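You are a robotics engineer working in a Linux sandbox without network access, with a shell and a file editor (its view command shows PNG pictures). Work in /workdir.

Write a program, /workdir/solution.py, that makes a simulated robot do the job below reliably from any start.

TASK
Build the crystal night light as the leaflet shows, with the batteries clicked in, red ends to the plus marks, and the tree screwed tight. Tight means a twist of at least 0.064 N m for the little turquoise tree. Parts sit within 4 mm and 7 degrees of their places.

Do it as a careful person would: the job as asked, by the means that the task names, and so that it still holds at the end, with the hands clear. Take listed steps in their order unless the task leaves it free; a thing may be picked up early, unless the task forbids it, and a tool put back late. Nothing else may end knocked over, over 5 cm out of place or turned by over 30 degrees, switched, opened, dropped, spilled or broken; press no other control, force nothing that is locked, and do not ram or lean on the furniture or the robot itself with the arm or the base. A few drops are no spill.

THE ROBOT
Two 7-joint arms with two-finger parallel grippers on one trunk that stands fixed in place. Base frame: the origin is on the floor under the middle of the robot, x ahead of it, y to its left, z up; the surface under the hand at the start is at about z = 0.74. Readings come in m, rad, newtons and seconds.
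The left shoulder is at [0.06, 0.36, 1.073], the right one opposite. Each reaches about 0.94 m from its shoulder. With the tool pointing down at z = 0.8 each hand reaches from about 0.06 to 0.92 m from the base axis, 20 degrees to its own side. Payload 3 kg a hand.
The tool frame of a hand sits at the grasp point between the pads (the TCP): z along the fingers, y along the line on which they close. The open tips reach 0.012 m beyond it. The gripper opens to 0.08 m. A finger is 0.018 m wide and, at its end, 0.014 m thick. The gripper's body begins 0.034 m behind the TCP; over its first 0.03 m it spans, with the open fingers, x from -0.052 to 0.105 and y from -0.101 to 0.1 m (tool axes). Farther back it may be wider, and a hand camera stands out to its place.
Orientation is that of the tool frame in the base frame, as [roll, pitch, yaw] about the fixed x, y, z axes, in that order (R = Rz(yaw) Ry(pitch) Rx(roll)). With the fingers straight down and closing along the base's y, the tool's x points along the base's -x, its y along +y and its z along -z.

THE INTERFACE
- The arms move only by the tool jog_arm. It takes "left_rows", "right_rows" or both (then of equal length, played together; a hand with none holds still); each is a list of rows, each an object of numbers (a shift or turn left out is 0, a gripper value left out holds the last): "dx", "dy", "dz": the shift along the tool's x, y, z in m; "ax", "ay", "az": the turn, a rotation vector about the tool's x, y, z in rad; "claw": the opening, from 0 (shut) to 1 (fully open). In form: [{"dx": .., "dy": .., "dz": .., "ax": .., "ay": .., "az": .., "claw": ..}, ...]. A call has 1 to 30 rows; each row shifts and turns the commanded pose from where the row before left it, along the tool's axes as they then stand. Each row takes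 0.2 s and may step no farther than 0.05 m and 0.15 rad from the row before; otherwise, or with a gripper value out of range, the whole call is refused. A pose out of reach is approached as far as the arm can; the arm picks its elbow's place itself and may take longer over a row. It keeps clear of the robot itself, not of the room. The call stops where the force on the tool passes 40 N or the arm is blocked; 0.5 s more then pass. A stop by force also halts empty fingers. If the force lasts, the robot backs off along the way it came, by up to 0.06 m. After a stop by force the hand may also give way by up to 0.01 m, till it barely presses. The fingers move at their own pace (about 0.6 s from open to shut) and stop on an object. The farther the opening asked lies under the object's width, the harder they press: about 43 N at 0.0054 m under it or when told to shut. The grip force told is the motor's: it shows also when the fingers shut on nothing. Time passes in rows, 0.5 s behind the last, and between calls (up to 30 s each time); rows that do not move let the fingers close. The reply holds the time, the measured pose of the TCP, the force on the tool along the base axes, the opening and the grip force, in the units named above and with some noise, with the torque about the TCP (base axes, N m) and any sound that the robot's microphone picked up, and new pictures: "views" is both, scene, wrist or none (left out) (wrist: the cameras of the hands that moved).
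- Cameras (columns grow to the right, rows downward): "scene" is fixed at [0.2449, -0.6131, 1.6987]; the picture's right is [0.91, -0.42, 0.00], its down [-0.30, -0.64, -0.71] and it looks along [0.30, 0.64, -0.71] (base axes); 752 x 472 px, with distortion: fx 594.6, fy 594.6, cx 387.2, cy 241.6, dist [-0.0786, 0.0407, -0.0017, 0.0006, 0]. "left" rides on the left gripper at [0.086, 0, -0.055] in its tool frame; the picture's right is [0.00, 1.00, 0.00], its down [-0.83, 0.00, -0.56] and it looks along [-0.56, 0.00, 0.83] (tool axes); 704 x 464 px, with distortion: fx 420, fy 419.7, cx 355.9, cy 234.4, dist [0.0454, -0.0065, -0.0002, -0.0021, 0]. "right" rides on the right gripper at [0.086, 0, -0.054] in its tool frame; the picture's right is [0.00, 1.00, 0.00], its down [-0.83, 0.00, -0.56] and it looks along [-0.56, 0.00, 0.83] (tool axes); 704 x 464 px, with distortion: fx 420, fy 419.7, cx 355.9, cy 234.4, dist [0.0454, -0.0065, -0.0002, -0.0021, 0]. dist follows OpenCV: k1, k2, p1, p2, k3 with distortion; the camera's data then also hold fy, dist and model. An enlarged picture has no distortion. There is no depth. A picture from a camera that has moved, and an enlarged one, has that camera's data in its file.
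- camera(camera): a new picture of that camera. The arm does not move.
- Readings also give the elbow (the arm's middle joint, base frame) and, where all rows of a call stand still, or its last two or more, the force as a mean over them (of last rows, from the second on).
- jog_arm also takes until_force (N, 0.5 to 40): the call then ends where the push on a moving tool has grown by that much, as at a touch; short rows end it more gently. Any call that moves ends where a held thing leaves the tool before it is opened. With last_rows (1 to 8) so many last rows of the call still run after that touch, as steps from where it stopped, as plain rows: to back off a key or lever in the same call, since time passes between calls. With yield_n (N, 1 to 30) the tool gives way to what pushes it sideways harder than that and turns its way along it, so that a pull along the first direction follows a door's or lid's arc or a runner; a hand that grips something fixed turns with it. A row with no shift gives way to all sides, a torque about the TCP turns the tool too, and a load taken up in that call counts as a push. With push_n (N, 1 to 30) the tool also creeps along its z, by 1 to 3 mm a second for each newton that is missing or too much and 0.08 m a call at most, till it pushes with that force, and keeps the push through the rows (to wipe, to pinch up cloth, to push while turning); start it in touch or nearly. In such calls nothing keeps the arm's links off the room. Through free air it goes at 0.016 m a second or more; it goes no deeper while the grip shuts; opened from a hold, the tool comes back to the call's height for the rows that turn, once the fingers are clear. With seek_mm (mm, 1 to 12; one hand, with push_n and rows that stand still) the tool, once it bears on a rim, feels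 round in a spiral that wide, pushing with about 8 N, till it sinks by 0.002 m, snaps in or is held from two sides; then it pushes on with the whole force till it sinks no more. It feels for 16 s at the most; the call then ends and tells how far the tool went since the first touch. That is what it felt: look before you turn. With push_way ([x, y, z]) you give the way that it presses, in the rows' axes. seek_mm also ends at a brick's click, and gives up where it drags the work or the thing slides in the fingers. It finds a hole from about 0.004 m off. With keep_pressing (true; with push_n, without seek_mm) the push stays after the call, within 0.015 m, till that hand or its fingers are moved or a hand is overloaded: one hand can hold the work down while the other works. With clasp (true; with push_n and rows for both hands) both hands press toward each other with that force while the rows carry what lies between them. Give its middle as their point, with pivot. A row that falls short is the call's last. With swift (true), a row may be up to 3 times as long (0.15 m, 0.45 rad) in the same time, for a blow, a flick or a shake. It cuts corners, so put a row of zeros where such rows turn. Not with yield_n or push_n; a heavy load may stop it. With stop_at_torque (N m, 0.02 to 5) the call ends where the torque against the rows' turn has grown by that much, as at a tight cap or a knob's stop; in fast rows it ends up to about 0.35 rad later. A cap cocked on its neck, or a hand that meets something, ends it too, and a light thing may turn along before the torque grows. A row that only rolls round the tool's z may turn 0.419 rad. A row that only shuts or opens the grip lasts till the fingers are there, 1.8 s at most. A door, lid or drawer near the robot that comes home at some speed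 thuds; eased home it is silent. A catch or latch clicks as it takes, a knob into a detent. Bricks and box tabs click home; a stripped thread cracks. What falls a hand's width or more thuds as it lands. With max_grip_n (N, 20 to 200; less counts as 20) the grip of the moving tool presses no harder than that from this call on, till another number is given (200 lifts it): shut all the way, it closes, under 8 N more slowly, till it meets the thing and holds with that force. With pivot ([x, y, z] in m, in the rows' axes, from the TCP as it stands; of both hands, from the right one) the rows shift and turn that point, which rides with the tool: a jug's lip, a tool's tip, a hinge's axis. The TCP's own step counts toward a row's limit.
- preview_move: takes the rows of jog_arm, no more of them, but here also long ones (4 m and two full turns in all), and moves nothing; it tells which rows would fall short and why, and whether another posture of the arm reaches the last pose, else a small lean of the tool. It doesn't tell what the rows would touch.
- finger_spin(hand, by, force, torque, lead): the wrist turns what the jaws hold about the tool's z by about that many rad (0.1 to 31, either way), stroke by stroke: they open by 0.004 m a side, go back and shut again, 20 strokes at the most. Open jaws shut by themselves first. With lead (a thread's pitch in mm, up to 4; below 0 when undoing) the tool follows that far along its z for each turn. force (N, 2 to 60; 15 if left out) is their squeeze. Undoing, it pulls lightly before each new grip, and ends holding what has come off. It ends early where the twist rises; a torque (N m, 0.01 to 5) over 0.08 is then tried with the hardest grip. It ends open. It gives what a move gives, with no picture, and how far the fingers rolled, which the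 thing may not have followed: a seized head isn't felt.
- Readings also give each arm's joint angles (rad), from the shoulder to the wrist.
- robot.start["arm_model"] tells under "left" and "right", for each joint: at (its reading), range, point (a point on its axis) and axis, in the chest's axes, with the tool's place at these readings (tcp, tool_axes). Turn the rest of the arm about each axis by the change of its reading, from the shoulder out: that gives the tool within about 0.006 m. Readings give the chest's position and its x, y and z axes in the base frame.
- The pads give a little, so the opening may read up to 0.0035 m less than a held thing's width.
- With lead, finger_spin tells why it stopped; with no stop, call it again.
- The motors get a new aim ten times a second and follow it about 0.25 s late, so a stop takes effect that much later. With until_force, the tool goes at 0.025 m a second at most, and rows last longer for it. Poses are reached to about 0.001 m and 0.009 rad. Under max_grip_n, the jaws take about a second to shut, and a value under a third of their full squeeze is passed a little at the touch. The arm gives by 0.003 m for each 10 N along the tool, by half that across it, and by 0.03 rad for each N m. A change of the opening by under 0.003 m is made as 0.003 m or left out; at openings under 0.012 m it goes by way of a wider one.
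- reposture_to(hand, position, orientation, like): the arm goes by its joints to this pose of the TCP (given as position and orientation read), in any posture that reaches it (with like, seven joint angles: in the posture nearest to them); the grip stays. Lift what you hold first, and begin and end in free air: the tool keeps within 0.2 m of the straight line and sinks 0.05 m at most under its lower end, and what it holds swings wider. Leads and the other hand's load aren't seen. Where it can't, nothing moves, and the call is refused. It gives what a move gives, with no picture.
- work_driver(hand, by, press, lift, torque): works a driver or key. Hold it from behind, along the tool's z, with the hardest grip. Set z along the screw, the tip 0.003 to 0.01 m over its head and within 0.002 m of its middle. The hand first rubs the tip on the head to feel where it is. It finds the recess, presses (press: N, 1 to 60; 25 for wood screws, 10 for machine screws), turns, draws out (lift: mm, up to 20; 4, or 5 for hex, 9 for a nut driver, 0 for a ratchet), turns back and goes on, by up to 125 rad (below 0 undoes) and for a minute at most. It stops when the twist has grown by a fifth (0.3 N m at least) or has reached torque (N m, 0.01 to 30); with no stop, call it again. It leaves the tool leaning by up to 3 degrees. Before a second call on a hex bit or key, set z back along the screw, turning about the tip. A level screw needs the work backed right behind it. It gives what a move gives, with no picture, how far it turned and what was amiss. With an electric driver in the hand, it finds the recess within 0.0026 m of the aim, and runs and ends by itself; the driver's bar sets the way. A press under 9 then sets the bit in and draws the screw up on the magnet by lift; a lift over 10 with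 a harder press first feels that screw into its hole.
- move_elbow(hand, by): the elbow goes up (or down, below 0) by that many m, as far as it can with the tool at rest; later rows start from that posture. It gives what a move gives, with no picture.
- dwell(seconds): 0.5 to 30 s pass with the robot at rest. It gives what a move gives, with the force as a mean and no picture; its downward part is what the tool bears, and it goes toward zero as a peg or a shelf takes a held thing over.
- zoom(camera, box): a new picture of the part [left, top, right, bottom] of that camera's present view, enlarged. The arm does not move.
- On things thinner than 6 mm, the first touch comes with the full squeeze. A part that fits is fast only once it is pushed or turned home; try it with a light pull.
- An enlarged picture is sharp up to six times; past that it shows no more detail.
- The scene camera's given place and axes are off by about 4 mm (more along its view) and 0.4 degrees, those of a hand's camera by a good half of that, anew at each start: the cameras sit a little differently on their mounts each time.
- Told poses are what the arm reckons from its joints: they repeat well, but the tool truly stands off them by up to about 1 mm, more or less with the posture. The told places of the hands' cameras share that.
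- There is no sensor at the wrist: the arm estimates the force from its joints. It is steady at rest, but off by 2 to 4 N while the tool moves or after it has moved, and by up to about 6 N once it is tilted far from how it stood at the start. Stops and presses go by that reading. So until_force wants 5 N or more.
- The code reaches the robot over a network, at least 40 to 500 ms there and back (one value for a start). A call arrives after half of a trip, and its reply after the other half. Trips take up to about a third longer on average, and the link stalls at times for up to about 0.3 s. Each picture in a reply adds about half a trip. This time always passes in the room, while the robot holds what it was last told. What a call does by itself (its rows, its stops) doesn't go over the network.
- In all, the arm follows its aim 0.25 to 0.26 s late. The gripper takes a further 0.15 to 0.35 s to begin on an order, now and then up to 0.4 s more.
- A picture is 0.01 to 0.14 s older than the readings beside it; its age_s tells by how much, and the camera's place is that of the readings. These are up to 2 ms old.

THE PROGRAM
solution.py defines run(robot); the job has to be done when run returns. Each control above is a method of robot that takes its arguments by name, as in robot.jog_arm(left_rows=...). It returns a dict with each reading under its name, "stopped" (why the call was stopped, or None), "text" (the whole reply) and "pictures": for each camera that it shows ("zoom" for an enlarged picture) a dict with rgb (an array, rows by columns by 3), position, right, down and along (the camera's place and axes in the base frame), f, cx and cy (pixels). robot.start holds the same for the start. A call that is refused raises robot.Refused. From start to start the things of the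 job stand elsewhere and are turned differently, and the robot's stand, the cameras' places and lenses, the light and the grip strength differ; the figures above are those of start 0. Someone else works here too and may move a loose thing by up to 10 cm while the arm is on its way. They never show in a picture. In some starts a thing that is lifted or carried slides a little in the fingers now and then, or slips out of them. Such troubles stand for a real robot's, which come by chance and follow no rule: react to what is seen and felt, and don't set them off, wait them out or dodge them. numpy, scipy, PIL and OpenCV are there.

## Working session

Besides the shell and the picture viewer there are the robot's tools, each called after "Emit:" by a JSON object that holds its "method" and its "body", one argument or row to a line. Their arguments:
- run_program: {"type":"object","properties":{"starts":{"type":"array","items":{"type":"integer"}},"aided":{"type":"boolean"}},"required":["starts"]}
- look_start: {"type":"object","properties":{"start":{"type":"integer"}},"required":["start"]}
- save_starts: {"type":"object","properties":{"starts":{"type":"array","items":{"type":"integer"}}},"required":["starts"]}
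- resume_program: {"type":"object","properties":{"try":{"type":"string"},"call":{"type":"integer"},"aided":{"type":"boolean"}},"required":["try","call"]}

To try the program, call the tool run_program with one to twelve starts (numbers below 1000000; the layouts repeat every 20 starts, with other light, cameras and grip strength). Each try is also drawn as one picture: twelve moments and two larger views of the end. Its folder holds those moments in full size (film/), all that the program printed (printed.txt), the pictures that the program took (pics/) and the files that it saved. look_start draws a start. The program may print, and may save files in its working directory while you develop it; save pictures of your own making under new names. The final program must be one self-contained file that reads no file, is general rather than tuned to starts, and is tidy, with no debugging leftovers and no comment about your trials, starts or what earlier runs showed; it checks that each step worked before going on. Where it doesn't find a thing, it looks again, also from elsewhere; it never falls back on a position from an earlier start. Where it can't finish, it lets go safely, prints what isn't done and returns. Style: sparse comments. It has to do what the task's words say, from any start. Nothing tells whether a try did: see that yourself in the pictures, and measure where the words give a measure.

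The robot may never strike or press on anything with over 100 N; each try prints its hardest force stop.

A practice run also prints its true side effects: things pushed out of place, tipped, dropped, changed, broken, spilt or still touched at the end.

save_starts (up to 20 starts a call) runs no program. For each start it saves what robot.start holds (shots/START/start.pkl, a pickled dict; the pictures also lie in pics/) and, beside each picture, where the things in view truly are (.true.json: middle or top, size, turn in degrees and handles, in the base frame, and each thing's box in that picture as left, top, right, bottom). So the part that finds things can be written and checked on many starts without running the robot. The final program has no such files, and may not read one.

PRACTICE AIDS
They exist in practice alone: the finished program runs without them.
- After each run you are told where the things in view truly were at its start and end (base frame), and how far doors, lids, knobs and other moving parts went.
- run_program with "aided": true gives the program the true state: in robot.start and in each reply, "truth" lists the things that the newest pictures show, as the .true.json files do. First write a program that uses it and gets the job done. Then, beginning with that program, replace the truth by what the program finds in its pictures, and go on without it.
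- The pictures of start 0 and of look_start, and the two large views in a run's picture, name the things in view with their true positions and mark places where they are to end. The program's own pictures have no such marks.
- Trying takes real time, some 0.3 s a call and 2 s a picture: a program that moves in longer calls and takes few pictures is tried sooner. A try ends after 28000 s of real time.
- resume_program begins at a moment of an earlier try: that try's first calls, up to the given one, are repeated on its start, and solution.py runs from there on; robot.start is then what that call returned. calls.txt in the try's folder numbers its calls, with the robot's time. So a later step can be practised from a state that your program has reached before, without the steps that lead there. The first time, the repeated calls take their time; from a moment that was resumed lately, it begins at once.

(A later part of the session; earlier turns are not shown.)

```bash
cd /workdir && cat src/f_plan.py src/w_debug.py
```

```text
# ---------------------------------------------------------------- planning

HOVER = 60 * MM
READY = np.array((0.2, -0.1, 0, 2.0, 0, 1.5, -0.8))
# goals: poses for the thing; rise: how high over them it arrives; slack: how far the fingers open there;
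# stroke: how far the hand has to roll there.
Errand = namedtuple('Errand', 'goals rise leans slack stroke', defaults=(0,))
# grasp: the tool in the thing's frame; posture: that of the arm over the thing.
Plan = namedtuple('Plan', 'cost planner thing errand grasp width opening posture')
# A push along the table with shut fingers. tool: where it begins; stroke: its way.
Sweep = namedtuple('Sweep', 'cost planner thing tool stroke posture')


def grasps(thing, leans):
    """Tool poses that hold the thing, with its width there and their cost."""
    options = []
    up = Z if any(map(lean_of, thing.kind.rests)) else thing.T[:3, 2]
    middles = carry(thing.T, [np.array(hold.middle) * MM for hold in thing.kind.holds])
    for hold, middle in zip(thing.kind.holds, middles):
        if middle[2] < middles[:, 2].max() - 9 * MM:
            continue
        for line in np.vstack([hold.lines, np.negative(hold.lines)]) @ thing.T[:3, :3].T:
            for lean in np.array(leans) * DEG if abs(line[2]) < 0.4 else []:
                z = carry(turn(line, lean), unit(line * (line @ up) - up))
                depth = min((hold.reach - 9 * abs(np.sin(lean))) * MM / np.cos(lean) - TIP, -2 * MM)
                tool = pose(middle + depth * z, np.column_stack([np.cross(line, z), line, z]))
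                seen_end_on = np.linalg.norm((inv(thing.T) @ tool @ CAMERA)[:2, 3]) < 45 * MM
                options.append((tool, hold.width * MM, hold.cost + 3 * seen_end_on))
    return [np.array([option[k] for option in options]) for k in range(3)]


def raised(poses, height):
    return shift(z=height) @ poses


class Planner:
    """Chooses grasps, postures and ways for one arm that keep clear of the scene and of the other arm."""

    def __init__(self, arm, other, scene):
        self.arm, self.scene, self.chain = arm, scene, arm.chain
        self.bounds = other.parked_boxes()
        self.shunned = []
        self.chance = np.random.default_rng(0)

    def obstacles(self, without=None):
        return self.scene.obstacles(without) + self.bounds

    def hand_room(self, tools, widths, boxes):
        return self.scene.clearance(hand_points(tools, widths), HAND_ROOM, boxes + [self.chain.column])

    def arm_room(self, q, boxes):
        return np.minimum(self.scene.clearance(self.chain.balls(q), self.chain.ball_radii, boxes), self.chain.own_room(q))

    def crowding(self, tools, widths, boxes):
        """A cost for the hand at these poses and just over them; endless where it does not fit."""
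        cost = np.full(len(tools), np.inf)
        fits = self.hand_room(tools, widths, boxes) > -0.3 * MM
        if fits.any():
            room = np.minimum(*[self.hand_room(backed(tools[fits], d), widths[fits], boxes) for d in (9 * MM, HOVER)])
            tilt = np.arccos(np.clip(-tools[fits, 2, 2], -1, 1))
            cost[fits] = np.where((room > 0) & (tilt < 70 * DEG), 2.5 * np.exp(-room / (3 * MM)) + 2 * tilt, np.inf)
        return cost

    def postures(self, lows, highs, boxes, stroke=0):
        """For pairs of tool poses, the best posture at the high one that goes on to the low one, and its cost."""
        chain, seeds = self.chain, self.chain.seeds(lows)
        n = seeds.shape[1]
        q, reached = chain.solve(np.repeat(lows, n, 0), seeds.reshape(-1, 7))
        cost, live = np.full(len(q), np.inf), np.flatnonzero(reached)
        if len(live):
            q[live], fine = chain.solve(highs[live // n], q[live])
            stops = [q[live]]
            for roll in (0, stroke) if stroke else (0,):
                stop, reached = chain.solve(lows[live // n] @ turn(Z, roll), stops[-1], as_jogged=True)
                stops, fine = stops + [stop], fine & reached
            room = np.min([self.arm_room(stop, boxes) for stop in stops], 0) - 12 * MM
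            effort = np.max([chain.strain(stop) for stop in stops], 0) + 0.5 * np.abs(stops[1] - stops[0]).max(1)
            for shunned in self.shunned:
                effort += 3 * (np.abs(stops[0] - shunned).max(1) < 0.35)
            cost[live] = np.where(fine & (room > 0), effort + 2 * np.exp(-np.abs(room) / 0.015), np.inf)
        cost = cost.reshape(-1, n)
        return q.reshape(-1, n, 7)[np.arange(len(lows)), cost.argmin(1)], cost.min(1)

    def rate(self, tools, highs, widths, boxes, stroke=0):
        """Postures and costs for the hand at these poses."""
        keys = np.round(np.column_stack([tools[:, :3].reshape(-1, 12), widths]), 4) + 0.0
        _, first, back = np.unique(keys, axis=0, return_index=True, return_inverse=True)
        cost = np.max([self.crowding(tools[first] @ turn(Z, roll), widths[first], boxes)
                       for roll in np.linspace(0, stroke, 7 if stroke else 1)], 0)
        q, fits = np.zeros((len(first), 7)), np.isfinite(cost)
        if fits.any():
            q[fits], extra = self.postures(tools[first[fits]], highs[first[fits]], boxes, stroke)
            cost[fits] += extra
        return q[back.ravel()], cost[back.ravel()]

    def plan(self, thing, errand):
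        """The best way to take the thing, so that it can then be set on one of the errand's goals."""
        boxes = self.obstacles(thing)
        tools, widths, cost = grasps(thing, errand.leans)
        if not len(tools) or not errand.goals:
            return None
        tools, widths, cost = np.tile(tools, (2, 1, 1)), np.tile(widths, 2), np.r_[cost, cost + 1.5]
        openings = np.minimum(widths + np.repeat((16 * MM, 5 * MM), len(widths) // 2), 0.08)
        starts, extra = self.rate(tools, backed(tools, HOVER), openings, boxes)
        body = hand_points(tools, widths)[:, HAND_SIDE == 0]
        cost = np.where(self.scene.clearance(body, 0, thing.boxes()) > 0, cost + extra, np.inf)
        order = np.argsort(cost)[:np.isfinite(cost).sum()]
        best = None
        for batch in np.array_split(order, len(order) // 16 + 1):
            if not len(batch) or best and best.cost < cost[batch[0]] + 1.5:
                break
            i, j = np.array(list(product(batch, range(len(errand.goals))))).T
            held = inv(thing.T) @ tools[i]
            ends = np.array(errand.goals)[j] @ held
            stops, extra = self.rate(ends, raised(ends, errand.rise), widths[i] + errand.slack, boxes, errand.stroke)
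            total = cost[i] + extra + 0.15 * np.abs(stops - starts[i]).sum(1)
            k = np.argmin(total)
            if total[k] < (best.cost if best else np.inf):
                best = Plan(total[k], self, thing, errand, held[k], widths[i[k]], openings[i[k]], starts[i[k]])
        return best

    def deliveries(self, load, errand):
        """The goals that the thing in the fingers can be set on, best first, each with the posture over it."""
        if not errand.goals:
            return []
        ends = np.array(errand.goals) @ inv(load.T)
        widths = np.full(len(ends), self.arm.width + errand.slack)
        stops, cost = self.rate(ends, raised(ends, errand.rise), widths, self.obstacles(), errand.stroke)
        order = np.argsort(cost + 0.15 * np.abs(stops - self.arm.q).sum(1))
        return [(errand.goals[k], stops[k]) for k in order if np.isfinite(cost[k])]

    def elbowroom(self, thing, spots):
        """How far these places lie from other things: as they are, and with the tall ones counted wider."""
        scene = self.scene
        boxes = [box for other in scene.things + [scene.lamp()] if other is not thing for box in other.boxes()]
        gaps = np.array([box.gap(spots) for box in boxes])
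        heights = [max(box.corners[:, 2].max() - scene.table, np.ptp(thing.kind.skin[:, 2]), 0.04) for box in boxes]
        return gaps.min(0), (gaps - 0.4 * (np.array(heights)[:, None] - 0.04)).min(0)

    def sweep(self, thing):
        """The best push that brings a hemmed-in thing toward the open."""
        scene, boxes = self.scene, self.obstacles(thing)
        points, lengths = carry(thing.T, thing.kind.skin), np.linspace(0, 44 * MM, 12)
        options = []
        for heading in spun(pose(), 48):
            way = heading[:3, 0]
            paths = points + lengths[:, None, None] * way
            room = np.min([box.gap(paths).min(1) for box in boxes], 0)
            n = np.cumprod((room > min(room[0], 0) - 2.5 * MM) & (paths[..., 0].min(1) > scene.front + 0.02)).sum()
            if n < 5:
                continue
            gains = self.elbowroom(thing, thing.middle + np.outer((lengths[n - 1], 2 * lengths[n - 1]), way))[1]
            rear = ((points - thing.middle) @ way).min() - 2 * MM
            for turned, lean, side in product(spun(heading, 4), np.array((0, -15, 15, -30, 30)) * DEG, (0, -5, 5)):
                tool = turned @ turn(Y, lean) @ DOWN
                tip = carry(tool, slab(9, 14, TIP / MM, TIP / MM))
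                tool[:3, 3] = thing.middle + (rear - (tip @ way).max()) * way + side * MM * heading[:3, 1]
                tool[2, 3] = scene.table + 3 * MM - tip[:, 2].min()
                options.append((tool, (lengths[n - 1] + 2 * MM) * way, abs(side) / 5 - 100 * gains.mean()))
        if not options:
            return None
        tools, strokes, cost = map(np.array, zip(*options))
        for share in (0.5, 1):
            ahead = tools.copy()
            ahead[:, :3, 3] += share * strokes
            cost = cost + 0.3 * self.crowding(ahead, np.zeros(len(tools)), boxes)
        starts, extra = self.rate(tools, backed(tools, HOVER), np.zeros(len(tools)), self.obstacles())
        k = np.argmin(cost + extra)
        return Sweep(cost[k] + extra[k], self, thing, tools[k], strokes[k], starts[k]) if cost[k] + extra[k] < np.inf else None

    def free_spots(self, thing, radius, count=4):
        """The roomiest places on the table for the thing, those near it first."""
        scene = self.scene
        spots = grid(range(70, 420, 12), range(-650, -120, 12), [5]) + (scene.front, scene.left, scene.table)
        gaps, room = np.array(self.elbowroom(thing, spots)) - radius
        cramped = np.maximum(0.33 - np.linalg.norm((spots - self.chain.points[0])[:, :2], axis=1), 0)
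        brink = np.maximum(scene.front + 0.13 - spots[:, 0], 0)
        score = np.minimum(room, 0.035) - 0.03 * np.linalg.norm(spots - thing.middle, axis=1) - 0.3 * cramped - 0.15 * brink
        score[(gaps < 8 * MM) | (spots[:, 0] < scene.front + radius + 0.03)] = -1
        chosen = []
        while len(chosen) < count and score.max() > -1:
            chosen.append(spots[np.argmax(score)] - 5 * MM * Z)
            score[np.linalg.norm(spots - chosen[-1], axis=1) < 0.07] = -1
        return chosen

    def load_room(self, tools, load, boxes):
        points = carry(load.T, load.kind.skin) @ tools[:, :3, :3].swapaxes(1, 2) + tools[:, None, :3, 3]
        return self.scene.clearance(points, 0, boxes + [self.chain.column])

    def passable(self, stops, load, boxes, margin, overhang):
        """Whether the way through these postures keeps clear; it may be tight near its two ends only."""
        q = np.vstack([np.linspace(a, b, int(np.abs(b - a).max() / 0.03) + 3) for a, b in zip(stops, stops[1:])])
        tools = self.chain.tools(q)
        room = np.minimum(self.hand_room(tools, self.arm.width, boxes), self.arm_room(q, boxes))
        if load:
            room = np.minimum(room, self.load_room(tools, load, boxes))
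            ahead = tools[:, 0] @ np.r_[load.middle, 1]
            if not overhang and ahead.min() < min(ahead[0], ahead[-1], self.scene.front + 0.09) - 15 * MM:
                return False
        way = 0.9 * MM * np.arange(len(q))
        return (room > np.minimum(np.minimum(room[0] + way, room[-1] + way[::-1]), margin) - 2 * MM).all()

    def detours(self, start, goal):
        """Postures to pass between two others: none, then ever higher ones, then ones off to any side."""
        yield []
        between = np.linspace(start, goal, 5)
        tools, levels = self.chain.tools(between), []
        for height in tools[[0, -1], 2, 3].min() + np.array((0.03, 0.06, 0.1, 0.15, 0.21, 0.28)):
            tools[:, 2, 3] = np.maximum(tools[:, 2, 3], height)
            levels.append(self.chain.solve(tools, between)[0])
            for chosen in ([2], [1], [3], [0], [4], [1, 3], [0, 4], [0, 2, 4], [0, 1, 2, 3, 4]):
                yield list(levels[-1][chosen])
        for k in range(120):
            vias = levels[k % len(levels)][::2] + self.chance.normal(0, [[0.04], [0.25], [0.04]], (3, 7))
            vias[1] += self.chance.random() * (READY - vias[1])
            yield list(np.clip(vias, self.chain.low + 0.06, self.chain.high - 0.06))

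    def route(self, goal, load):
        """Postures that lead to the goal: with room to spare and the load over the table, if that can be had."""
        boxes = self.obstacles()
        for margin, overhang in ((18 * MM, False), (18 * MM, True), (8 * MM, True))[not load:]:
            for vias in self.detours(self.arm.q, goal):
                if self.passable([self.arm.q, *vias, goal], load, boxes, margin, overhang):
                    if overhang and load: log('overhang', margin)
                    return [*vias, goal]
        raise Stuck('there is no clear way')

import pickle, time, re, base64, traceback
np.set_printoptions(precision=1, suppress=True, linewidth=200)
DBG = dict(calls=0, truth={}, n=0, b=None, pics=0)
KINDS = dict(BASE=BASE, BATTERY=BATTERY, BOARD=BOARD, COVER=COVER, CRYSTAL=CRYSTAL, TREE=TREE, CASE=CASE, LEAFLET=LEAFLET, STAND=STAND, BLOCK=BLOCK, REST=REST, SET_COVER=SET_COVER)
KEY = {v: k for k, v in KINDS.items()}
LOG = None
_print = print
def print(*a):
    _print(*a, file=LOG)
    if LOG and a and str(a[0]).startswith('Setback'): _print(DBG['calls'], *a)
def log(*a): print(f"[{DBG['calls']}]", *[np.array2string(x, precision=2) if isinstance(x, np.ndarray) else x for x in a])
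def change(thing, T): return step_of(inv(pose(thing.middle)) @ T @ inv(thing.T) @ pose(thing.middle)) / leeway(1, 1, 1, 1)
def OFFSET(kind): return np.eye(4)
NAMES = {'base': 'weighted lamp base', 'battery': 'blue battery', 'board': 'green lamp board', 'cover': 'lamp cover', 'crystal': 'rose quartz crystal', 'tree': 'little turquoise tree', 'case': 'clear case', 'block': 'crystal block', 'rest': 'battery rest'}
class Spy:
    def __init__(self, robot): self.r = robot; self.start = robot.start; self.Refused = robot.Refused
    def __getattr__(self, name):
        def call(**k):
            if DBG['b'] is not None: CK[DBG['calls']] = dump(DBG['b'])
            DBG['calls'] += 1
            try: r = getattr(self.r, name)(**k)
            except self.r.Refused as e:
                log(name, 'REFUSED', str(e)[:300]); raise
            if r.get('truth'): DBG['truth'] = r['truth']
            if 'left_position' in r:
                H = k.get('hand') or ('right' if 'right_rows' in k else 'left'); A = (DBG['b'].main if H == 'left' else DBG['b'].helper).arm
                r_ = r; r = {**r, **{a.replace(H, 'left'): v for a, v in r.items() if a.startswith(H)}}; k = {a.replace('right', 'left'): v for a, v in k.items()}
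                lines = [l for l in r['text'].split('\n') if l.strip() and not re.match(r'(time_s|left_|right_|chest|truth|picture|stopped|left joint|right joint)', l.strip())]
                opts = ' '.join(f'{a[:5]}={v}' for a, v in k.items() if a not in ('left_rows', 'position', 'orientation', 'like', 'hand', 'push_way'))
                b = DBG['b']; qn = np.array(r['left_joint angles'])
                wall = (b.scene.left + 0.01 - (A.chain.balls(qn[None])[0, :, 1] + A.chain.ball_radii).max()) / MM
                extra = (f'WALL={wall:.0f} ' if wall < 15 else '') + (f"q={','.join(f'{x:.2f}' for x in qn)} way={np.abs(qn - A.q).max():.2f}" if name[:3] == 'rep' else '')
                e = np.linalg.norm(np.diff(A.chain.balls(np.array([qn, A.q]))[:, 2:4].mean(1), axis=0)) / MM
                if name[:3] != 'rep' and e > 35: extra += f'ELBOW={e:.0f} room={wall:.0f} q=' + ','.join(f'{x:.2f}' for x in qn)
                dq = np.abs(np.array(r['left_joint angles']) - k['like']).max() if 'like' in k else 0
                st = re.sub(r'the force on the tool changed.*', 'touch', (r['stopped'] or '').replace('stopped in ', '').replace(' (left hand)', ''))
                print(f"  {DBG['calls']} t={r['time_s']:.1f} {name[:3]} {H[0].upper()}{len(k.get('left_rows', []))} {opts} p={np.array(r['left_position'])/MM} F={np.array(r['left_ft_force'])} w={r['left_width']/MM:.1f} g={r['left_grip_force']:.0f}", f'dq={dq:.2f}' if dq > 0.15 else '', extra, st, ' '.join(lines)[:600])
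                r = r_
            return r
        return call
CK = {}
def dump(b):
    f = lambda t: t and (KEY[t.kind], t.T.tolist(), float(t.merit))
    s = b.scene
    return dict(mount=b.main.arm.mount.tolist(), grey=b.main.arm.grey.tolist(), right=(b.helper.arm.mount.tolist(), b.helper.arm.grey.tolist(), b.helper.arm.calibrated, b.planner is b.helper), front=float(s.front), left=float(s.left), fixed=[f(t) for t in s.fixed], loose=[f(t) for t in s.loose], fitted=[f(t) for t in s.fitted], carrier=f(s.carrier), load=f(b.load), load_width=float(b.load_width))
def restore(b, d):
    b.main.arm.calibrated = d['carrier'] is not None
    f = lambda t: t and Thing(KINDS[t[0]], rigid(np.array(t[1])), t[2])
    s = b.scene
    b.arm.mount, b.arm.grey, s.front, s.left = np.array(d['mount']), np.array(d['grey']), d['front'], d['left']
    s.fixed, s.loose, s.fitted = ([f(t) for t in d[k]] for k in ('fixed', 'loose', 'fitted'))
    if 'right' in d:
        a = b.helper.arm; a.mount, a.grey, a.calibrated = np.array(d['right'][0]), np.array(d['right'][1]), d['right'][2]
        if d['right'][3]: b.planner, b.arm = b.helper, a
    s.carrier, b.load, b.load_width = f(d['carrier']), f(d['load']), d['load_width']
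    if b.load: b.grip = b.load.T
def report(b, kinds=None):
    for t in b.scene.things:
        if kinds and t.kind.name not in kinds: continue
        tr = [x for x in DBG['truth'] or [] if x['name'] == NAMES.get(t.kind.name)]
        e = ''
        if tr:
            x = min(tr, key=lambda x: np.linalg.norm(t.middle - x['centre']))
            if np.linalg.norm(t.middle - x['centre']) < 0.02: e = f"err {(t.middle - x['centre'])/MM} yaw {x['yaw']} tilt {x['tilt']}"
        print(f"     {t.kind.name} m={t.merit:.2f} {t.middle/MM} yaw {yaw_of(t.T)/DEG:.1f} lean {lean_of(t.T)/DEG:.1f}", e)
_agreement = agreement
def agreement(views, model, T, tolerance, others=(), trust=0, wanted=0):
    a = _agreement(views, model, T, tolerance, others, trust, wanted)
    if len(views) <= 2:
        v = views[-1]
        if not hasattr(v, 'name'):
            v.name = f"ov_{DBG['calls']:03d}_{DBG['n']}.jpg"; DBG['n'] += 1; v.marks = {}
        if a >= v.marks.get(id(model), (0,))[0]:
            e = find_edges(v, model, T, 2 * tolerance, others)
            v.marks[id(model)] = (a, v.project(carry(T, e.points)), e.found & (np.abs(misfit(v, e, T)) < tolerance))
        im = np.clip(v.rgb, 0, 255).astype(np.uint8)[..., ::-1].copy()
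        for _, ps, ok in v.marks.values():
            for p, f in zip(ps, ok): cv2.circle(im, tuple(int(c) for c in p * 8), 8, (0, 255, 0) if f else (0, 0, 255), -1, cv2.LINE_AA, 3)
        cv2.imwrite(v.name, im)
    return a
RESUME = None
def begin(robot):
    global LOG
    LOG = open('log.txt', 'w', buffering=1)
    b = Builder(Spy(robot))
    if RESUME: DBG['calls'] = RESUME[0]; restore(b, RESUME[1])
    DBG['b'] = b
    return b
def finish(b):
    CK[DBG['calls']] = dump(b); pickle.dump(CK, open('ck.pkl', 'wb')); LOG.close()
```

```bash
cd /workdir && sed -n 1,330p src/g_build.py
```

```text
# ---------------------------------------------------------------- the job

# Heights over the seat in mm: where a part arrives, where it can first touch, and from where on it may sit tight.
# Then the forces that press it home, and how far the fingers open to leave it.
Fitting = namedtuple('Fitting', 'over entry snug pushes slack')
FITTINGS = {
    BATTERY: Fitting(38, 12, 7.5, (14, 20, 26), 0), BOARD: Fitting(35, 7, 2.5, (12,), 12),
    COVER: Fitting(60, 26, 2.5, (12,), 12), CRYSTAL: Fitting(42, 8, 4, (12,), 10),
    TREE: Fitting(45, 10, 6.5, (5,), 12), CASE: Fitting(150, 50, 3, (8,), 12),
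}
STEPS = [BATTERY] * 3 + [BOARD, COVER] + [CRYSTAL] * 4 + [TREE, CASE]
SLIGHT_LEANS = (0, -10, 10, -20, 20)
STEEP_LEANS = (-55, -48, -40, -32, -24, 24, 32, 40, 48, 55)
OUTLOOK = (0.19, 0.34, 0.5, 6)
STROKE = 1.6
HELP = 3.5
MOST_MOVES, MOST_SETBACKS = 60, 14


def camera_over(x, y, z, pitch):
    """The tool pose for a camera at this place, looking down and so many degrees ahead."""
    return shift(x, y, z) @ turn(Y, (34.2 - pitch) * DEG) @ DOWN @ pose(-CAMERA[:3, 3])


class Builder:
    def __init__(self, robot):
        self.robot = robot
        self.scene = Scene()
        left, right = Arm(robot, 'left'), Arm(robot, 'right')
        self.main, self.helper = Planner(left, right, self.scene), Planner(right, left, self.scene)
        self.planner, self.arm = self.main, left
        self.load = None
        self.grip, self.load_width = pose(), 0.0
        self.aim = self.arm.q
        self.hover = 0.0
        self.clearings = 0

    # ---- moving and looking

    def carried(self):
        return Thing(self.load.kind, self.arm.T @ self.load.T)

    def travel(self, q):
        self.aim, self.hover = q, 0.0
        for stop in self.planner.route(q, self.load):
            self.arm.swing(stop)
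            self.check_grip()
        self.hover = self.arm.T[2, 3]

    def use(self, planner):
        """Hands the work over to this planner's arm."""
        if planner is not self.planner:
            self.travel(self.arm.parked)
            self.planner, self.arm, self.hover = planner, planner.arm, 0.0
        if not self.arm.calibrated:
            self.calibrate(self.overview([(0.13, 0.5, 0.42, 10)]))

    def visit(self, tools):
        """Goes to the first of these poses that can be had with room to spare."""
        tools, boxes = np.array(tools), self.planner.obstacles()
        q, cost = self.planner.postures(tools, tools, boxes)
        good = (cost < 4) & (self.planner.hand_room(tools, self.arm.width, boxes) > 15 * MM)
        if self.load:
            good &= self.planner.load_room(tools, self.load, boxes) > 20 * MM
        if good.any():
            self.travel(q[np.argmax(good)])
        return good.any()

    def overview(self, stations):
        scene, views = self.scene, []
        corner = np.array([scene.front, scene.left, scene.table])
        for ahead, aside, height, pitch in stations:
            if self.visit([camera_over(*corner + (ahead + d, -aside, height), pitch - 150 * min(d, 0))
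                           for d in (0, 0.04, -0.04, -0.08, -0.12)]):
                view = self.arm.look(self.carried().boxes() if self.load else [])
                pixels = view.project(grid(range(50, 400, 8), range(-600, -30, 8), [0]) + corner)
                pixels = pixels[view.frames(pixels) & pick_pixels(view.clear, pixels)]
                grey = np.median(pick_pixels(view.rgb, pixels), 0)
                view.balance(grey)
                self.arm.grey = self.arm.grey * grey / grey.mean()
                views.append(view)
        return views

    def survey(self, elsewhere=0):
        stations = np.array([(0.13, 0.24, 0.48, 12), (0.3, 0.2, 0.48, 18), (0.27, 0.52, 0.48, 12), (0.13, 0.58, 0.48, 12)])
        stations += np.array([(0, 0, 0, 0), (0.06, 0.07, -0.06, -8), (-0.03, -0.04, 0.05, 0)])[elsewhere % 3]
        if abs(self.arm.T[1, 3] - self.scene.left) > 0.4:
            stations = stations[::-1]
        views = self.overview(stations)
        self.scene.update(views, self.load)
        return views

    def close_view(self, distance, yaw, lean):
        """A view of the base or its cover from about this distance and direction, if the arm can go there."""
        aims = [pose(self.scene.carrier.middle) @ turn(Z, yaw * k * DEG) @ turn(Y, lean * k * DEG) @ DOWN
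                @ pose(-CAMERA[:3, 3] - (distance + d) * CAMERA[:3, 2]) for d in (0, 0.06) for k in (1, 0.7, 0.4)]
        return [self.arm.look()] if self.visit(aims) else []

    def calibrate(self, far_views):
        """Finds how the camera truly sits on the hand, from views of the base or its cover."""
        base, views = self.scene.carrier, list(far_views)
        shapes = base.kind.shapes
        for station in ((0.17, 0, -22), (0.15, 70, 0), (0.15, -70, 0), (0.24, 0, 20)):
            views += self.close_view(*station)
        play = np.r_[leeway(2.5, 3, 0.3, 0.3), leeway(4, 0, 0, 3)]
        others = self.scene.screens(base)

        def placed(a):
            for view in views:
                view.T = view.tool @ CAMERA @ nudge(a[:6] * play[:6])
            return base.T @ nudge(a[6:] * play[6:])

        def errors(a):
            T = placed(a)
            return np.concatenate([misfit(view, edges, T)[edges.found] for view, edges in sets])

        amount = np.zeros(12)
        for reach in np.array((7, 5, 3, 2, 1.2, 0.8)) * MM:
            T = placed(amount)
            sets = [(view, find_edges(view, shapes, T, reach, others)) for view in views]
            amount = settle(errors, amount, reach)
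        T = placed(amount)
        close = [agreement([view], shapes, T, 0.8 * MM, others) for view in views[len(far_views):]]
        log('calibration', amount * play / MM, np.array(close))
        if sum(share > 0.45 for share in close) < max(len(close) - 1, 2):
            raise Trouble(f'the views of the {base.kind.name} disagree')
        self.arm.mount, self.arm.calibrated = CAMERA @ nudge(amount[:6] * play[:6]), True
        self.scene.move_carrier(T)

    def prepare(self, elsewhere):
        self.helper.arm.swing(self.helper.arm.parked)
        self.scene.find_borders(self.overview([(0.17, 0.18, 0.47, 0), (0.3, 0.16, 0.47, 15)]))
        views = self.survey(elsewhere)
        if not self.scene.carrier:
            raise Trouble('the base is not seen')
        self.calibrate(views)
        self.scene.fixed, self.scene.loose = [], []
        self.scene.update(views)
        self.scene.find_borders(views)

    def inspect(self, views, thing, anew=False):
        """Corrects a loose thing's pose from close views; anew, also which way round it lies."""
        kind, others, propped = thing.kind, self.scene.screens(thing), self.scene.propped(thing)
        T = (best_twin if anew else refine)(views, kind, thing.T, propped, others, (1.5, 0.8, 0.6))
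        share = agreement(views, kind.shapes, T, 0.5 * MM, others)
        log('inspect', kind.name, propped, np.array([share]), change(thing, T))
        if share < 0.35:
            thing.merit = 0
            raise Trouble(f'the {kind.name} is not where it was')
        thing.T = T

    def glance(self):
        """Looks whether everything is still in its place, and surveys the table if not."""
        scene = self.scene
        views = self.overview([OUTLOOK])
        things = [scene.carrier] + scene.loose + [thing for thing in scene.fitted if thing.kind is CRYSTAL]
        DBG['gone'] = []
        changed = not views or any(thing.merit and scene.gone(views, thing) for thing in things)
        log('glance', changed, *[g for g in DBG['gone'] if changed or float(g[4:8]) < 0.45 or int(g[9:]) > 2])
        if changed:
            self.survey()

    def check_carrier(self, view, slack, least):
        carrier = self.scene.carrier
        others = self.scene.screens(carrier) + (screens([self.carried()]) if self.load else [])
        T = fit([view], carrier.kind.shapes, carrier.T, carrier.T, leeway(slack, 0, 0, slack),
                (2 * slack, slack, 1, 0.6), others)
        share = agreement([view], carrier.kind.shapes, T, MM, others)
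        log('carrier', round(share, 2), change(carrier, T))
        if share < least or wrong_way_round(view, Thing(carrier.kind, T), others):
            raise Trouble(f'the {carrier.kind.name} is not where it was')
        self.scene.move_carrier(T)

    def check_crystals(self):
        """A crystal that leans in its socket counts as loose again."""
        scene = self.scene
        for view in self.close_view(0.26, 0, 30):
            self.check_carrier(view, 3, 0.4)
            for thing in [thing for thing in scene.fitted if thing.kind is CRYSTAL]:
                others = scene.screens(thing)
                poses = [fit([view], CRYSTAL.shapes, thing.T @ tilt, thing.T, leeway(0.7, 0.5, 6, 10), (5, 3, 1.5, 1), others)
                         for tilt in [pose()] + [turn(axis, 14 * DEG) for axis in unit(ring(1, 0, n=6))]]
                shares = [agreement([view], CRYSTAL.shapes, T, MM, others) for T in poses]
                T = poses[np.argmax(np.add(shares, [0.15 * (lean_of(T) < 6 * DEG) for T in poses]))]
                log('upright', np.array(shares), step_of(inv(thing.T) @ T) / leeway(1, 1, 1, 1))
                if lean_of(T) > 6 * DEG and max(shares) > 0.5:
                    scene.fitted.remove(thing)
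                    scene.loose.append(Thing(CRYSTAL, T))

    def slipped(self):
        return self.load and self.arm.width < self.load_width - 6 * MM

    def check_grip(self):
        if self.slipped():
            name, self.load = self.load.kind.name, None
            raise Trouble(f'the {name} slipped out of the fingers')

    def measure_load(self, view):
        """Measures how the thing lies in the fingers, also after a slide. Tells whether it is seen there."""
        self.check_grip()
        load, tool = self.load, self.arm.T
        play = np.array([3 * MM, 0.5 * MM, 1.5 * MM, 0.5 * DEG, 4 * DEG, 1.5 * DEG])
        wanted = len(visible_outline(view, load.kind.shapes, tool @ self.grip, ())[0])
        options, enough = [], np.clip(load.merit - 0.11, 0.66, 0.75)
        for sag, swing in product((0, 6 * MM, 12 * MM), np.array((0, -12, 12, -26, 26)) * DEG):
            start = raised(tool @ turn(Y, swing) @ self.grip, -sag)
            held = inv(tool) @ fit([view], load.kind.shapes, start, tool, play, (6, 3, 1.5, 0.8, 0.6))
            share = agreement([view], load.kind.shapes, tool @ held, MM, wanted=wanted)
            step = step_of(held @ inv(self.grip)) / leeway(1, 1, 1, 1)
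            slide, sideways = np.linalg.norm(step), np.linalg.norm(tool[:2, :3] @ step[:3])
            options.append((share - 0.012 * slide - 0.025 * max(sideways - 1.5, 0), share, slide, held))
            if options[-1][0] > enough:
                break
        _, share, slide, held = max(options, key=lambda option: option[0])
        log('load', load.kind.name, round(share, 2), step_of(held @ inv(self.grip)) / leeway(1, 1, 1, 1), len(options) if len(options) > 1 else '')
        if share > 0.4:
            load.T, load.merit, self.grip = held, share, held if slide > 4 else self.grip
        return share > 0.4

    def check_load(self, view):
        if not self.measure_load(view) or wrong_way_round(view, self.carried()):
            raise Misfit(f'the {self.load.kind.name} is not in the fingers as it was taken')

    # ---- what to move where

    def to_do(self):
        done = [thing.kind.name for thing in self.scene.fitted + [self.scene.carrier] if thing]
        return [kind for k, kind in enumerate(STEPS) if done.count(kind.name) <= STEPS[:k].count(kind)]

    def due(self):
        return next(iter(self.to_do()), None)

    def seats(self, kind):
        """The free seats for this kind, on the base or the cover."""
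        if kind is BATTERY:
            seats = [along((0, y * MM, BATTERY_SEAT * MM), X) @ turn(Z, roll * DEG) for y in BAYS for roll in (0, -10, 10)]
        elif kind is CRYSTAL:
            seats = [T for x, y in SOCKETS for T in spun(flat(np.array((x, y, COVER_TOP - SOCKET_DEPTH)) * MM, np.pi / 2), 6)]
        else:
            height, order = {BOARD: (BOARD_SEAT, 1), COVER: (PLINTH, 4), TREE: (BOSS_TOP, 24), CASE: (0, 4)}[kind]
            seats = spun(shift(z=height * MM), order)
        seats = [self.scene.carrier.T @ T for T in seats]
        free = [T for T in seats if all(apart(T, other.T) > 10 * MM for other in self.scene.fitted if other.kind is kind)]
        return free[:3] if kind is BATTERY and len(free) == len(seats) else free

    def to_seat(self, thing):
        fitting, lying = FITTINGS[thing.kind], lean_of(thing.T) > 0.5
        special = {TREE: (), CRYSTAL: (-24, -32, -40)} if lying else {TREE: (0,)}
        leans = special.get(thing.kind, SLIGHT_LEANS)
        return Errand(self.seats(thing.kind), fitting.over * MM, leans, fitting.slack * MM, STROKE * (thing.kind is TREE))

    def to_table(self, thing, *more_rests):
        """Errands that leave the thing in a roomy place, standing rather than lying."""
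        for rest in thing.kind.rests + more_rests:
            middle = carry(rest, thing.kind.middle) * (1, 1, 0)
            radius = np.linalg.norm((carry(rest, thing.kind.skin) - middle)[:, :2], axis=1).max()
            goals = [T @ pose(-middle) @ rest for spot in self.main.free_spots(thing, radius) for T in spun(pose(spot), 12)]
            tipping = abs(lean_of(rest) - lean_of(thing.T)) > 0.5
            yield Errand(goals, 45 * MM, STEEP_LEANS if tipping else SLIGHT_LEANS + (-32, 32), 12 * MM)

    def best_plan(self, moves):
        """The cheapest plan for any of these things and errands. The helper steps in only where that pays."""
        plans = [plan for move in moves if (plan := self.main.plan(*move))]
        if all(plan.cost > HELP + 2 for plan in plans):
            plans += [plan._replace(cost=plan.cost + HELP) for move in moves if (plan := self.helper.plan(*move))]
        return min(plans, key=lambda plan: plan.cost, default=None)

    def handy(self, thing):
        """Whether the job could go on with the thing lying like this."""
        self.scene.loose.append(thing)
        if thing.kind is self.due():
            better = [errand for errand, rest in zip(self.to_table(thing), thing.kind.rests)
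                      if lean_of(rest) < lean_of(thing.T) - 0.5]
            moves = [(thing, errand) for errand in [self.to_seat(thing), *better]]
        else:
            moves = [(part, errand) for part in self.scene.of(self.due())
                     for errand in [self.to_seat(part), *self.to_table(part)]]
        possible = any(planner.plan(*move) for planner in (self.main, self.helper) for move in moves)
        self.scene.loose.remove(thing)
        return possible

    def aside(self, things):
        """A plan that moves one of these things to a roomy place."""
        rounds = zip(*[[(thing, errand) for errand in self.to_table(thing)] for thing in things])
        return next(filter(None, map(self.best_plan, rounds)), None)

    def clear_lamp(self):
        """A plan for a part that would be hard to get at once the lamp stands tall beside it."""
        scene, lamp = self.scene, self.scene.lamp()
        for thing in scene.of(TREE) + scene.of(CRYSTAL):
            if thing.merit and apart(pose(thing.middle), lamp.T) < 0.19:
                scene.fixed.append(lamp)
                later = self.aside([thing])
                scene.fixed.remove(lamp)
                now = (not later or later.cost > 7) and self.aside([thing])
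                if now and (not later or later.cost > now.cost + 2):
                    return now
        return None

    def choose(self, kind):
        """A plan for the part that is due, or else for one that is in the way."""
        def for_itself():
            return self.best_plan([(thing, self.to_seat(thing)) for thing in wanted]) or self.aside(wanted)

        if kind is COVER and self.clearings < 3 and (plan := self.clear_lamp()):
            self.clearings += 1
            return plan
        wanted = [thing for thing in self.scene.of(kind) if thing.merit]
        if not wanted:
            raise Trouble(f'no {kind.name} is seen')
        plan = for_itself()
        neighbours = [other for other in self.scene.loose if other.kind.holds and other.merit and other not in wanted]
        neighbours.sort(key=lambda other: min(box.gap(thing.middle) for thing in wanted for box in other.boxes()))
        for other in [] if plan else neighbours[:4]:
            self.scene.loose.remove(other)
            freed = for_itself()
            self.scene.loose.append(other)
            plan = freed and self.aside([other])
            if plan:
                break
        plan = plan or next((sweep for planner in (self.main, self.helper) for thing in wanted
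                             if (sweep := planner.sweep(thing))), None)
        if not plan:
            raise Trouble(f'the hands cannot get at the {kind.name}')
        return plan

    # ---- handling
```

```bash
cd /workdir && sed -n 331,620p src/g_build.py
```

```text
    def take(self, plan):
        self.use(plan.planner)
        arm, thing, views = self.arm, plan.thing, []
        for attempt in range(3):
            log('== take', thing.kind.name + '_R' * (arm.hand == 'right'), round(plan.cost, 1), thing.middle / MM, 'lean', round(180 - lean_of(thing.T @ plan.grasp) / DEG), plan.width, plan.opening)
            self.travel(plan.posture)
            arm.open(plan.opening)
            views, expected = views + [arm.look()], thing.T
            self.inspect(views, thing, anew=attempt == 0)
            if apart(thing.T, expected) < 2.5 * MM and angle_between(thing.T, expected) < 4 * DEG:
                break
            plan = self.planner.plan(thing, plan.errand)
            if not plan:
                raise Trouble(f'the hand cannot get at the {thing.kind.name}')
        else:
            raise Trouble(f'the {thing.kind.name} does not keep its place')
        arm.reach(backed(thing.T @ plan.grasp, 27 * MM), stride=6 * MM)
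        self.inspect(views + [arm.look()], thing)
        grasp = thing.T @ plan.grasp
        arm.glide(backed(grasp, 16 * MM), 3 * MM, until_force=9)
        arm.glide(grasp, 2.5 * MM, until_force=9)
        if apart(arm.T, grasp) > 2.5 * MM:
            raise Stuck(f'the fingers did not get down to the {thing.kind.name}')
        arm.shut(thing.kind.squeeze)
        if not -5.5 * MM < arm.width - plan.width < 3 * MM:
            arm.open(plan.opening)
            raise Stuck(f'the fingers missed the {thing.kind.name}')
        held = inv(arm.T) @ thing.T
        held[1, 3] -= carry(held, plan.grasp[:3, 3])[1]
        self.load, self.grip, self.load_width = Thing(thing.kind, held), held, arm.width
        self.scene.loose.remove(thing)
        arm.glide(raised(arm.T, 15 * MM), 4 * MM)
        self.check_grip()
        arm.reach(raised(arm.T, 25 * MM), 3 * MM)
        self.check_load(arm.look())

    def sweep(self, plan):
        self.use(plan.planner)
        arm, thing = self.arm, plan.thing
        log('== sweep', thing.kind.name, round(plan.cost, 1), thing.middle / MM, plan.stroke / MM)
        self.travel(plan.posture)
        expected = thing.middle
        self.inspect([arm.look()], thing)
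        start = pose(thing.middle - expected) @ plan.tool
        arm.shut(20)
        arm.reach(backed(start, 27 * MM), stride=6 * MM, until_force=9)
        arm.glide(start, 2.5 * MM, until_force=7)
        if apart(arm.T, start) > 4 * MM:
            raise Stuck(f'the fingers did not get down beside the {thing.kind.name}')
        arm.glide(pose(plan.stroke) @ arm.T, 2 * MM, until_force=6)
        arm.glide(pose(-3 * MM * unit(plan.stroke)) @ arm.T)
        self.back_off()
        self.use(self.main)
        self.survey()

    def let_go(self, slack):
        arm = self.arm
        arm.open(arm.width + max(slack, 4.5 * MM))
        thing, self.load = self.carried(), None
        clear = backed(arm.T, HOVER)
        arm.glide(backed(arm.T, 20 * MM), 4 * MM)
        arm.reach(clear, 3 * MM)
        return thing

    def set_down(self, goal):
        arm = self.arm
        self.measure_load(arm.look())
        home = goal @ inv(self.load.T)
        arm.reach(raised(home, 30 * MM), 3 * MM, stride=5 * MM, until_force=12)
        arm.lower(raised(home, -3 * MM))
        self.check_grip()
        thing = self.let_go(12 * MM)
        thing.T = goal
        self.scene.loose.append(thing)
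        self.inspect([arm.look()], thing)

    def line_up(self, place):
        """Brings the load right over its place on the carrier, by sight of both. Tells the tool's pose there."""
        arm, scene, fitting = self.arm, self.scene, FITTINGS[self.load.kind]
        for height, slack, least in ((fitting.over, 3, 0.4), (fitting.entry + 8, 1, 0.2)):
            for _ in range(3):
                held = self.load.T
                arm.reach(raised(scene.carrier.T @ place @ inv(held), height * MM), stride=8 * MM)
                view = arm.look()
                self.check_load(view)
                self.check_carrier(view, slack, least)
                home = scene.carrier.T @ place @ inv(self.load.T)
                fits = self.planner.hand_room(home[None], arm.width, self.planner.obstacles())[0] > -2 * MM
                steady = angle_between(held, self.load.T) < 4 * DEG
                if steady or not fits:
                    break
            if not (steady and fits):
                raise Misfit(f'the {self.load.kind.name} lies badly in the fingers')
        return home

    def insert(self, home):
        """Lowers the load by feel and presses it home. Tells whether it went in."""
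        arm, fitting = self.arm, FITTINGS[self.load.kind]
        arm.snapped = False
        for height in (fitting.entry + 5, fitting.entry + 2, -1.5):
            if not arm.glide(raised(home, height * MM), 1.3 * MM, until_force=7):
                break
        log('height', (arm.T[:3, 3] - home[:3, 3]) / MM)
        self.check_grip()
        if arm.T[2, 3] - home[2, 3] > (fitting.entry + 4) * MM:
            return False
        if arm.T[2, 3] - home[2, 3] > fitting.snug * MM:
            arm.push(fitting.pushes[0], seek_mm=3)
        for force in fitting.pushes:
            if arm.snapped or arm.T[2, 3] - home[2, 3] > fitting.snug * MM:
                break
            arm.push(force)
        log('height', (arm.T[:3, 3] - home[:3, 3]) / MM)
        self.check_grip()
        return -4 * MM < arm.T[2, 3] - home[2, 3] < fitting.snug * MM

    def click_in(self, battery):
        """Presses the battery down with shut fingers. Tells whether it snapped in or lies as low as it should."""
        arm, axis = self.arm, battery.T[:3, 2]
        axes = arm.T[:3, :3]
        way = unit(axes[:, 2] - axis * (axis @ axes[:, 2]))
        standoff = 7.16 * MM + np.abs(way @ axes) @ (9 * MM, 14 * MM, TIP)
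        arm.shut(40)
        for offset, force in ((0, 22), (0, 30), (-8 * MM, 30), (8 * MM, 30)):
            top = pose(battery.middle + offset * axis - standoff * way, axes)
            arm.reach(raised(top, 15 * MM))
            arm.glide(top, 1.3 * MM, until_force=7)
            arm.push(force)
            proud = (top[:3, 3] - arm.T[:3, 3]) @ way
            log('top', proud / MM)
            arm.glide(raised(arm.T, 20 * MM), 4 * MM)
            if arm.snapped or proud < 1.5 * MM:
                break
        arm.reach(raised(top, 50 * MM), 3 * MM)
        arm.open(0.04)
        return arm.snapped or proud < 1.5 * MM

    def screw_tight(self, seat):
        """Turns the tree, stroke by stroke, until the twist rises at the end of its thread."""
        arm = self.arm
        start = flat(carry(seat, (0, 0, 60.3 * MM)), yaw_of(arm.T @ DOWN)) @ DOWN
        log('upright', step_of(inv(arm.T) @ start) / leeway(1, 1, 1, 1))
        if apart(arm.T, start) > 2 * MM or angle_between(arm.T, start) > 1.5 * DEG:
            arm.open(arm.width + 12 * MM)
            arm.reach(start, stride=2 * MM, until_force=9)
        rolled = arm.spin(STROKE)
        while not arm.stopped and rolled < 36:
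            arm.reach(raised(start, arm.T[2, 3] - start[2, 3]))
            rolled += max(arm.spin(STROKE), 0.5)
        log('rolled', rolled, arm.stopped)
        if rolled < 10 or 'twist' not in (arm.stopped or ''):
            for _ in range(int(min(rolled, 19) / STROKE) + 2):
                arm.open(0.062)
                arm.reach(raised(start, arm.T[2, 3] - start[2, 3]) @ turn(Z, STROKE))
                arm.spin(-STROKE)
            self.let_go(12 * MM)
            raise Trouble('the tree did not screw down')

    def install(self, seat):
        kind, scene = self.load.kind, self.scene
        place = inv(scene.carrier.T) @ seat
        if not any(self.insert(self.line_up(place)) for _ in range(3)):
            raise Misfit(f'the {kind.name} does not go in')
        seat = scene.carrier.T @ place
        if kind is TREE:
            self.screw_tight(seat)
        thing = self.let_go(FITTINGS[kind].slack * MM)
        thing.T = seat
        scene.loose.append(thing)
        if kind is BATTERY and not (self.arm.snapped or self.click_in(thing)):
            raise Trouble('the battery did not click in')
        view, others = self.arm.look(), scene.screens(thing)
        T = refine([view], kind, seat, False, others, (1.5, 0.8, 0.6))
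        share = agreement([view], kind.shapes, T, MM, others)
        log('seated', kind.name, round(share, 2), change(thing, T))
        if share < 0.4 or apart(T, seat) > 4 * MM or wrong_way_round(view, thing, others):
            raise Trouble(f'the {kind.name} is not in its place')
        scene.loose.remove(thing)
        if kind is COVER:
            thing, scene.carrier = scene.carrier, Thing(SET_COVER, T)
        scene.fitted.append(thing)

    def deliver(self, installing=True):
        """Installs the load if it is due and the hand fits there; else sets it on the table."""
        thing = self.carried()
        straight = thing.kind is not TREE or lean_of(self.load.T) > 165 * DEG
        if installing and thing.kind is self.due() and straight:
            for seat, posture in self.planner.deliveries(self.load, self.to_seat(thing)):
                self.travel(posture)
                return self.install(seat)
        hanging = DOWN @ self.load.T
        hanging = raised(hanging, max(-carry(hanging, thing.kind.skin)[:, 2].min(), TIP + MM))
        for errand in self.to_table(thing, hanging):
            ways = self.planner.deliveries(self.load, errand)
            if ways:
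                goal, posture = next((way for way in ways[::2] if self.handy(Thing(thing.kind, way[0]))), ways[-1])
                self.travel(posture)
                return self.set_down(goal)
        raise Trouble(f'there is no place for the {thing.kind.name}')

    # ---- the whole job

    def back_off(self):
        """Draws the hand out of whatever it was doing, up to the height at which it arrived."""
        arm = self.arm
        depth = self.hover - arm.T[2, 3]
        if depth > 5 * MM:
            arm.glide((raised if self.load else backed)(arm.T, depth), 6 * MM)

    def recover(self, trouble, attempt):
        self.back_off()
        if self.slipped():
            self.load = None
        elif isinstance(trouble, Stuck):
            self.planner.shunned.append(self.aim)
        if self.load and isinstance(trouble, Misfit):
            self.deliver(installing=False)
        if self.main.arm.calibrated:
            self.use(self.planner if self.load else self.main)
            self.survey(attempt)
            report(self)

    def build(self):
        trouble, setbacks = None, 0
        for _ in range(MOST_MOVES):
            try:
                if trouble:
                    self.recover(trouble, setbacks)
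                    trouble = None
                if not self.main.arm.calibrated:
                    self.prepare(setbacks)
                    report(self)
                if not self.due():
                    return
                if not self.load:
                    self.use(self.main)
                    self.glance()
                    if self.due() in (TREE, CASE):
                        self.check_crystals()
                    plan = self.choose(self.due())
                    if isinstance(plan, Sweep):
                        self.sweep(plan)
                        continue
                    self.take(plan)
                self.deliver()
            except (Trouble, self.robot.Refused) as error:
                print('Setback:', error)
                trouble, setbacks = error, setbacks + 1
                if setbacks > MOST_SETBACKS:
                    return

    def empty_hand(self):
        if self.load:
            self.deliver(installing=False)

    def lower_load(self):
        """The last way to let go: straight down, by feel."""
        if self.load:
            gap = carry(self.carried().T, self.load.kind.skin)[:, 2].min() - self.scene.table
            self.arm.lower(raised(self.arm.T, -gap - 3 * MM))
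            self.let_go(12 * MM)

    def withdraw(self):
        if self.main.arm.calibrated:
            self.use(self.main)
            self.overview([OUTLOOK])

    def wind_up(self):
        """Sets down what is still in the fingers, takes the hands away and says what is left to do."""
        for step in (self.back_off, self.empty_hand, self.lower_load, self.back_off, self.withdraw):
            try:
                step()
            except (Trouble, self.robot.Refused) as error:
                print('Setback:', error)
        left = ', '.join(kind.name for kind in self.to_do())
        print(f'Not done; still to be fitted: {left}.' if left else 'The night light is built.')
```

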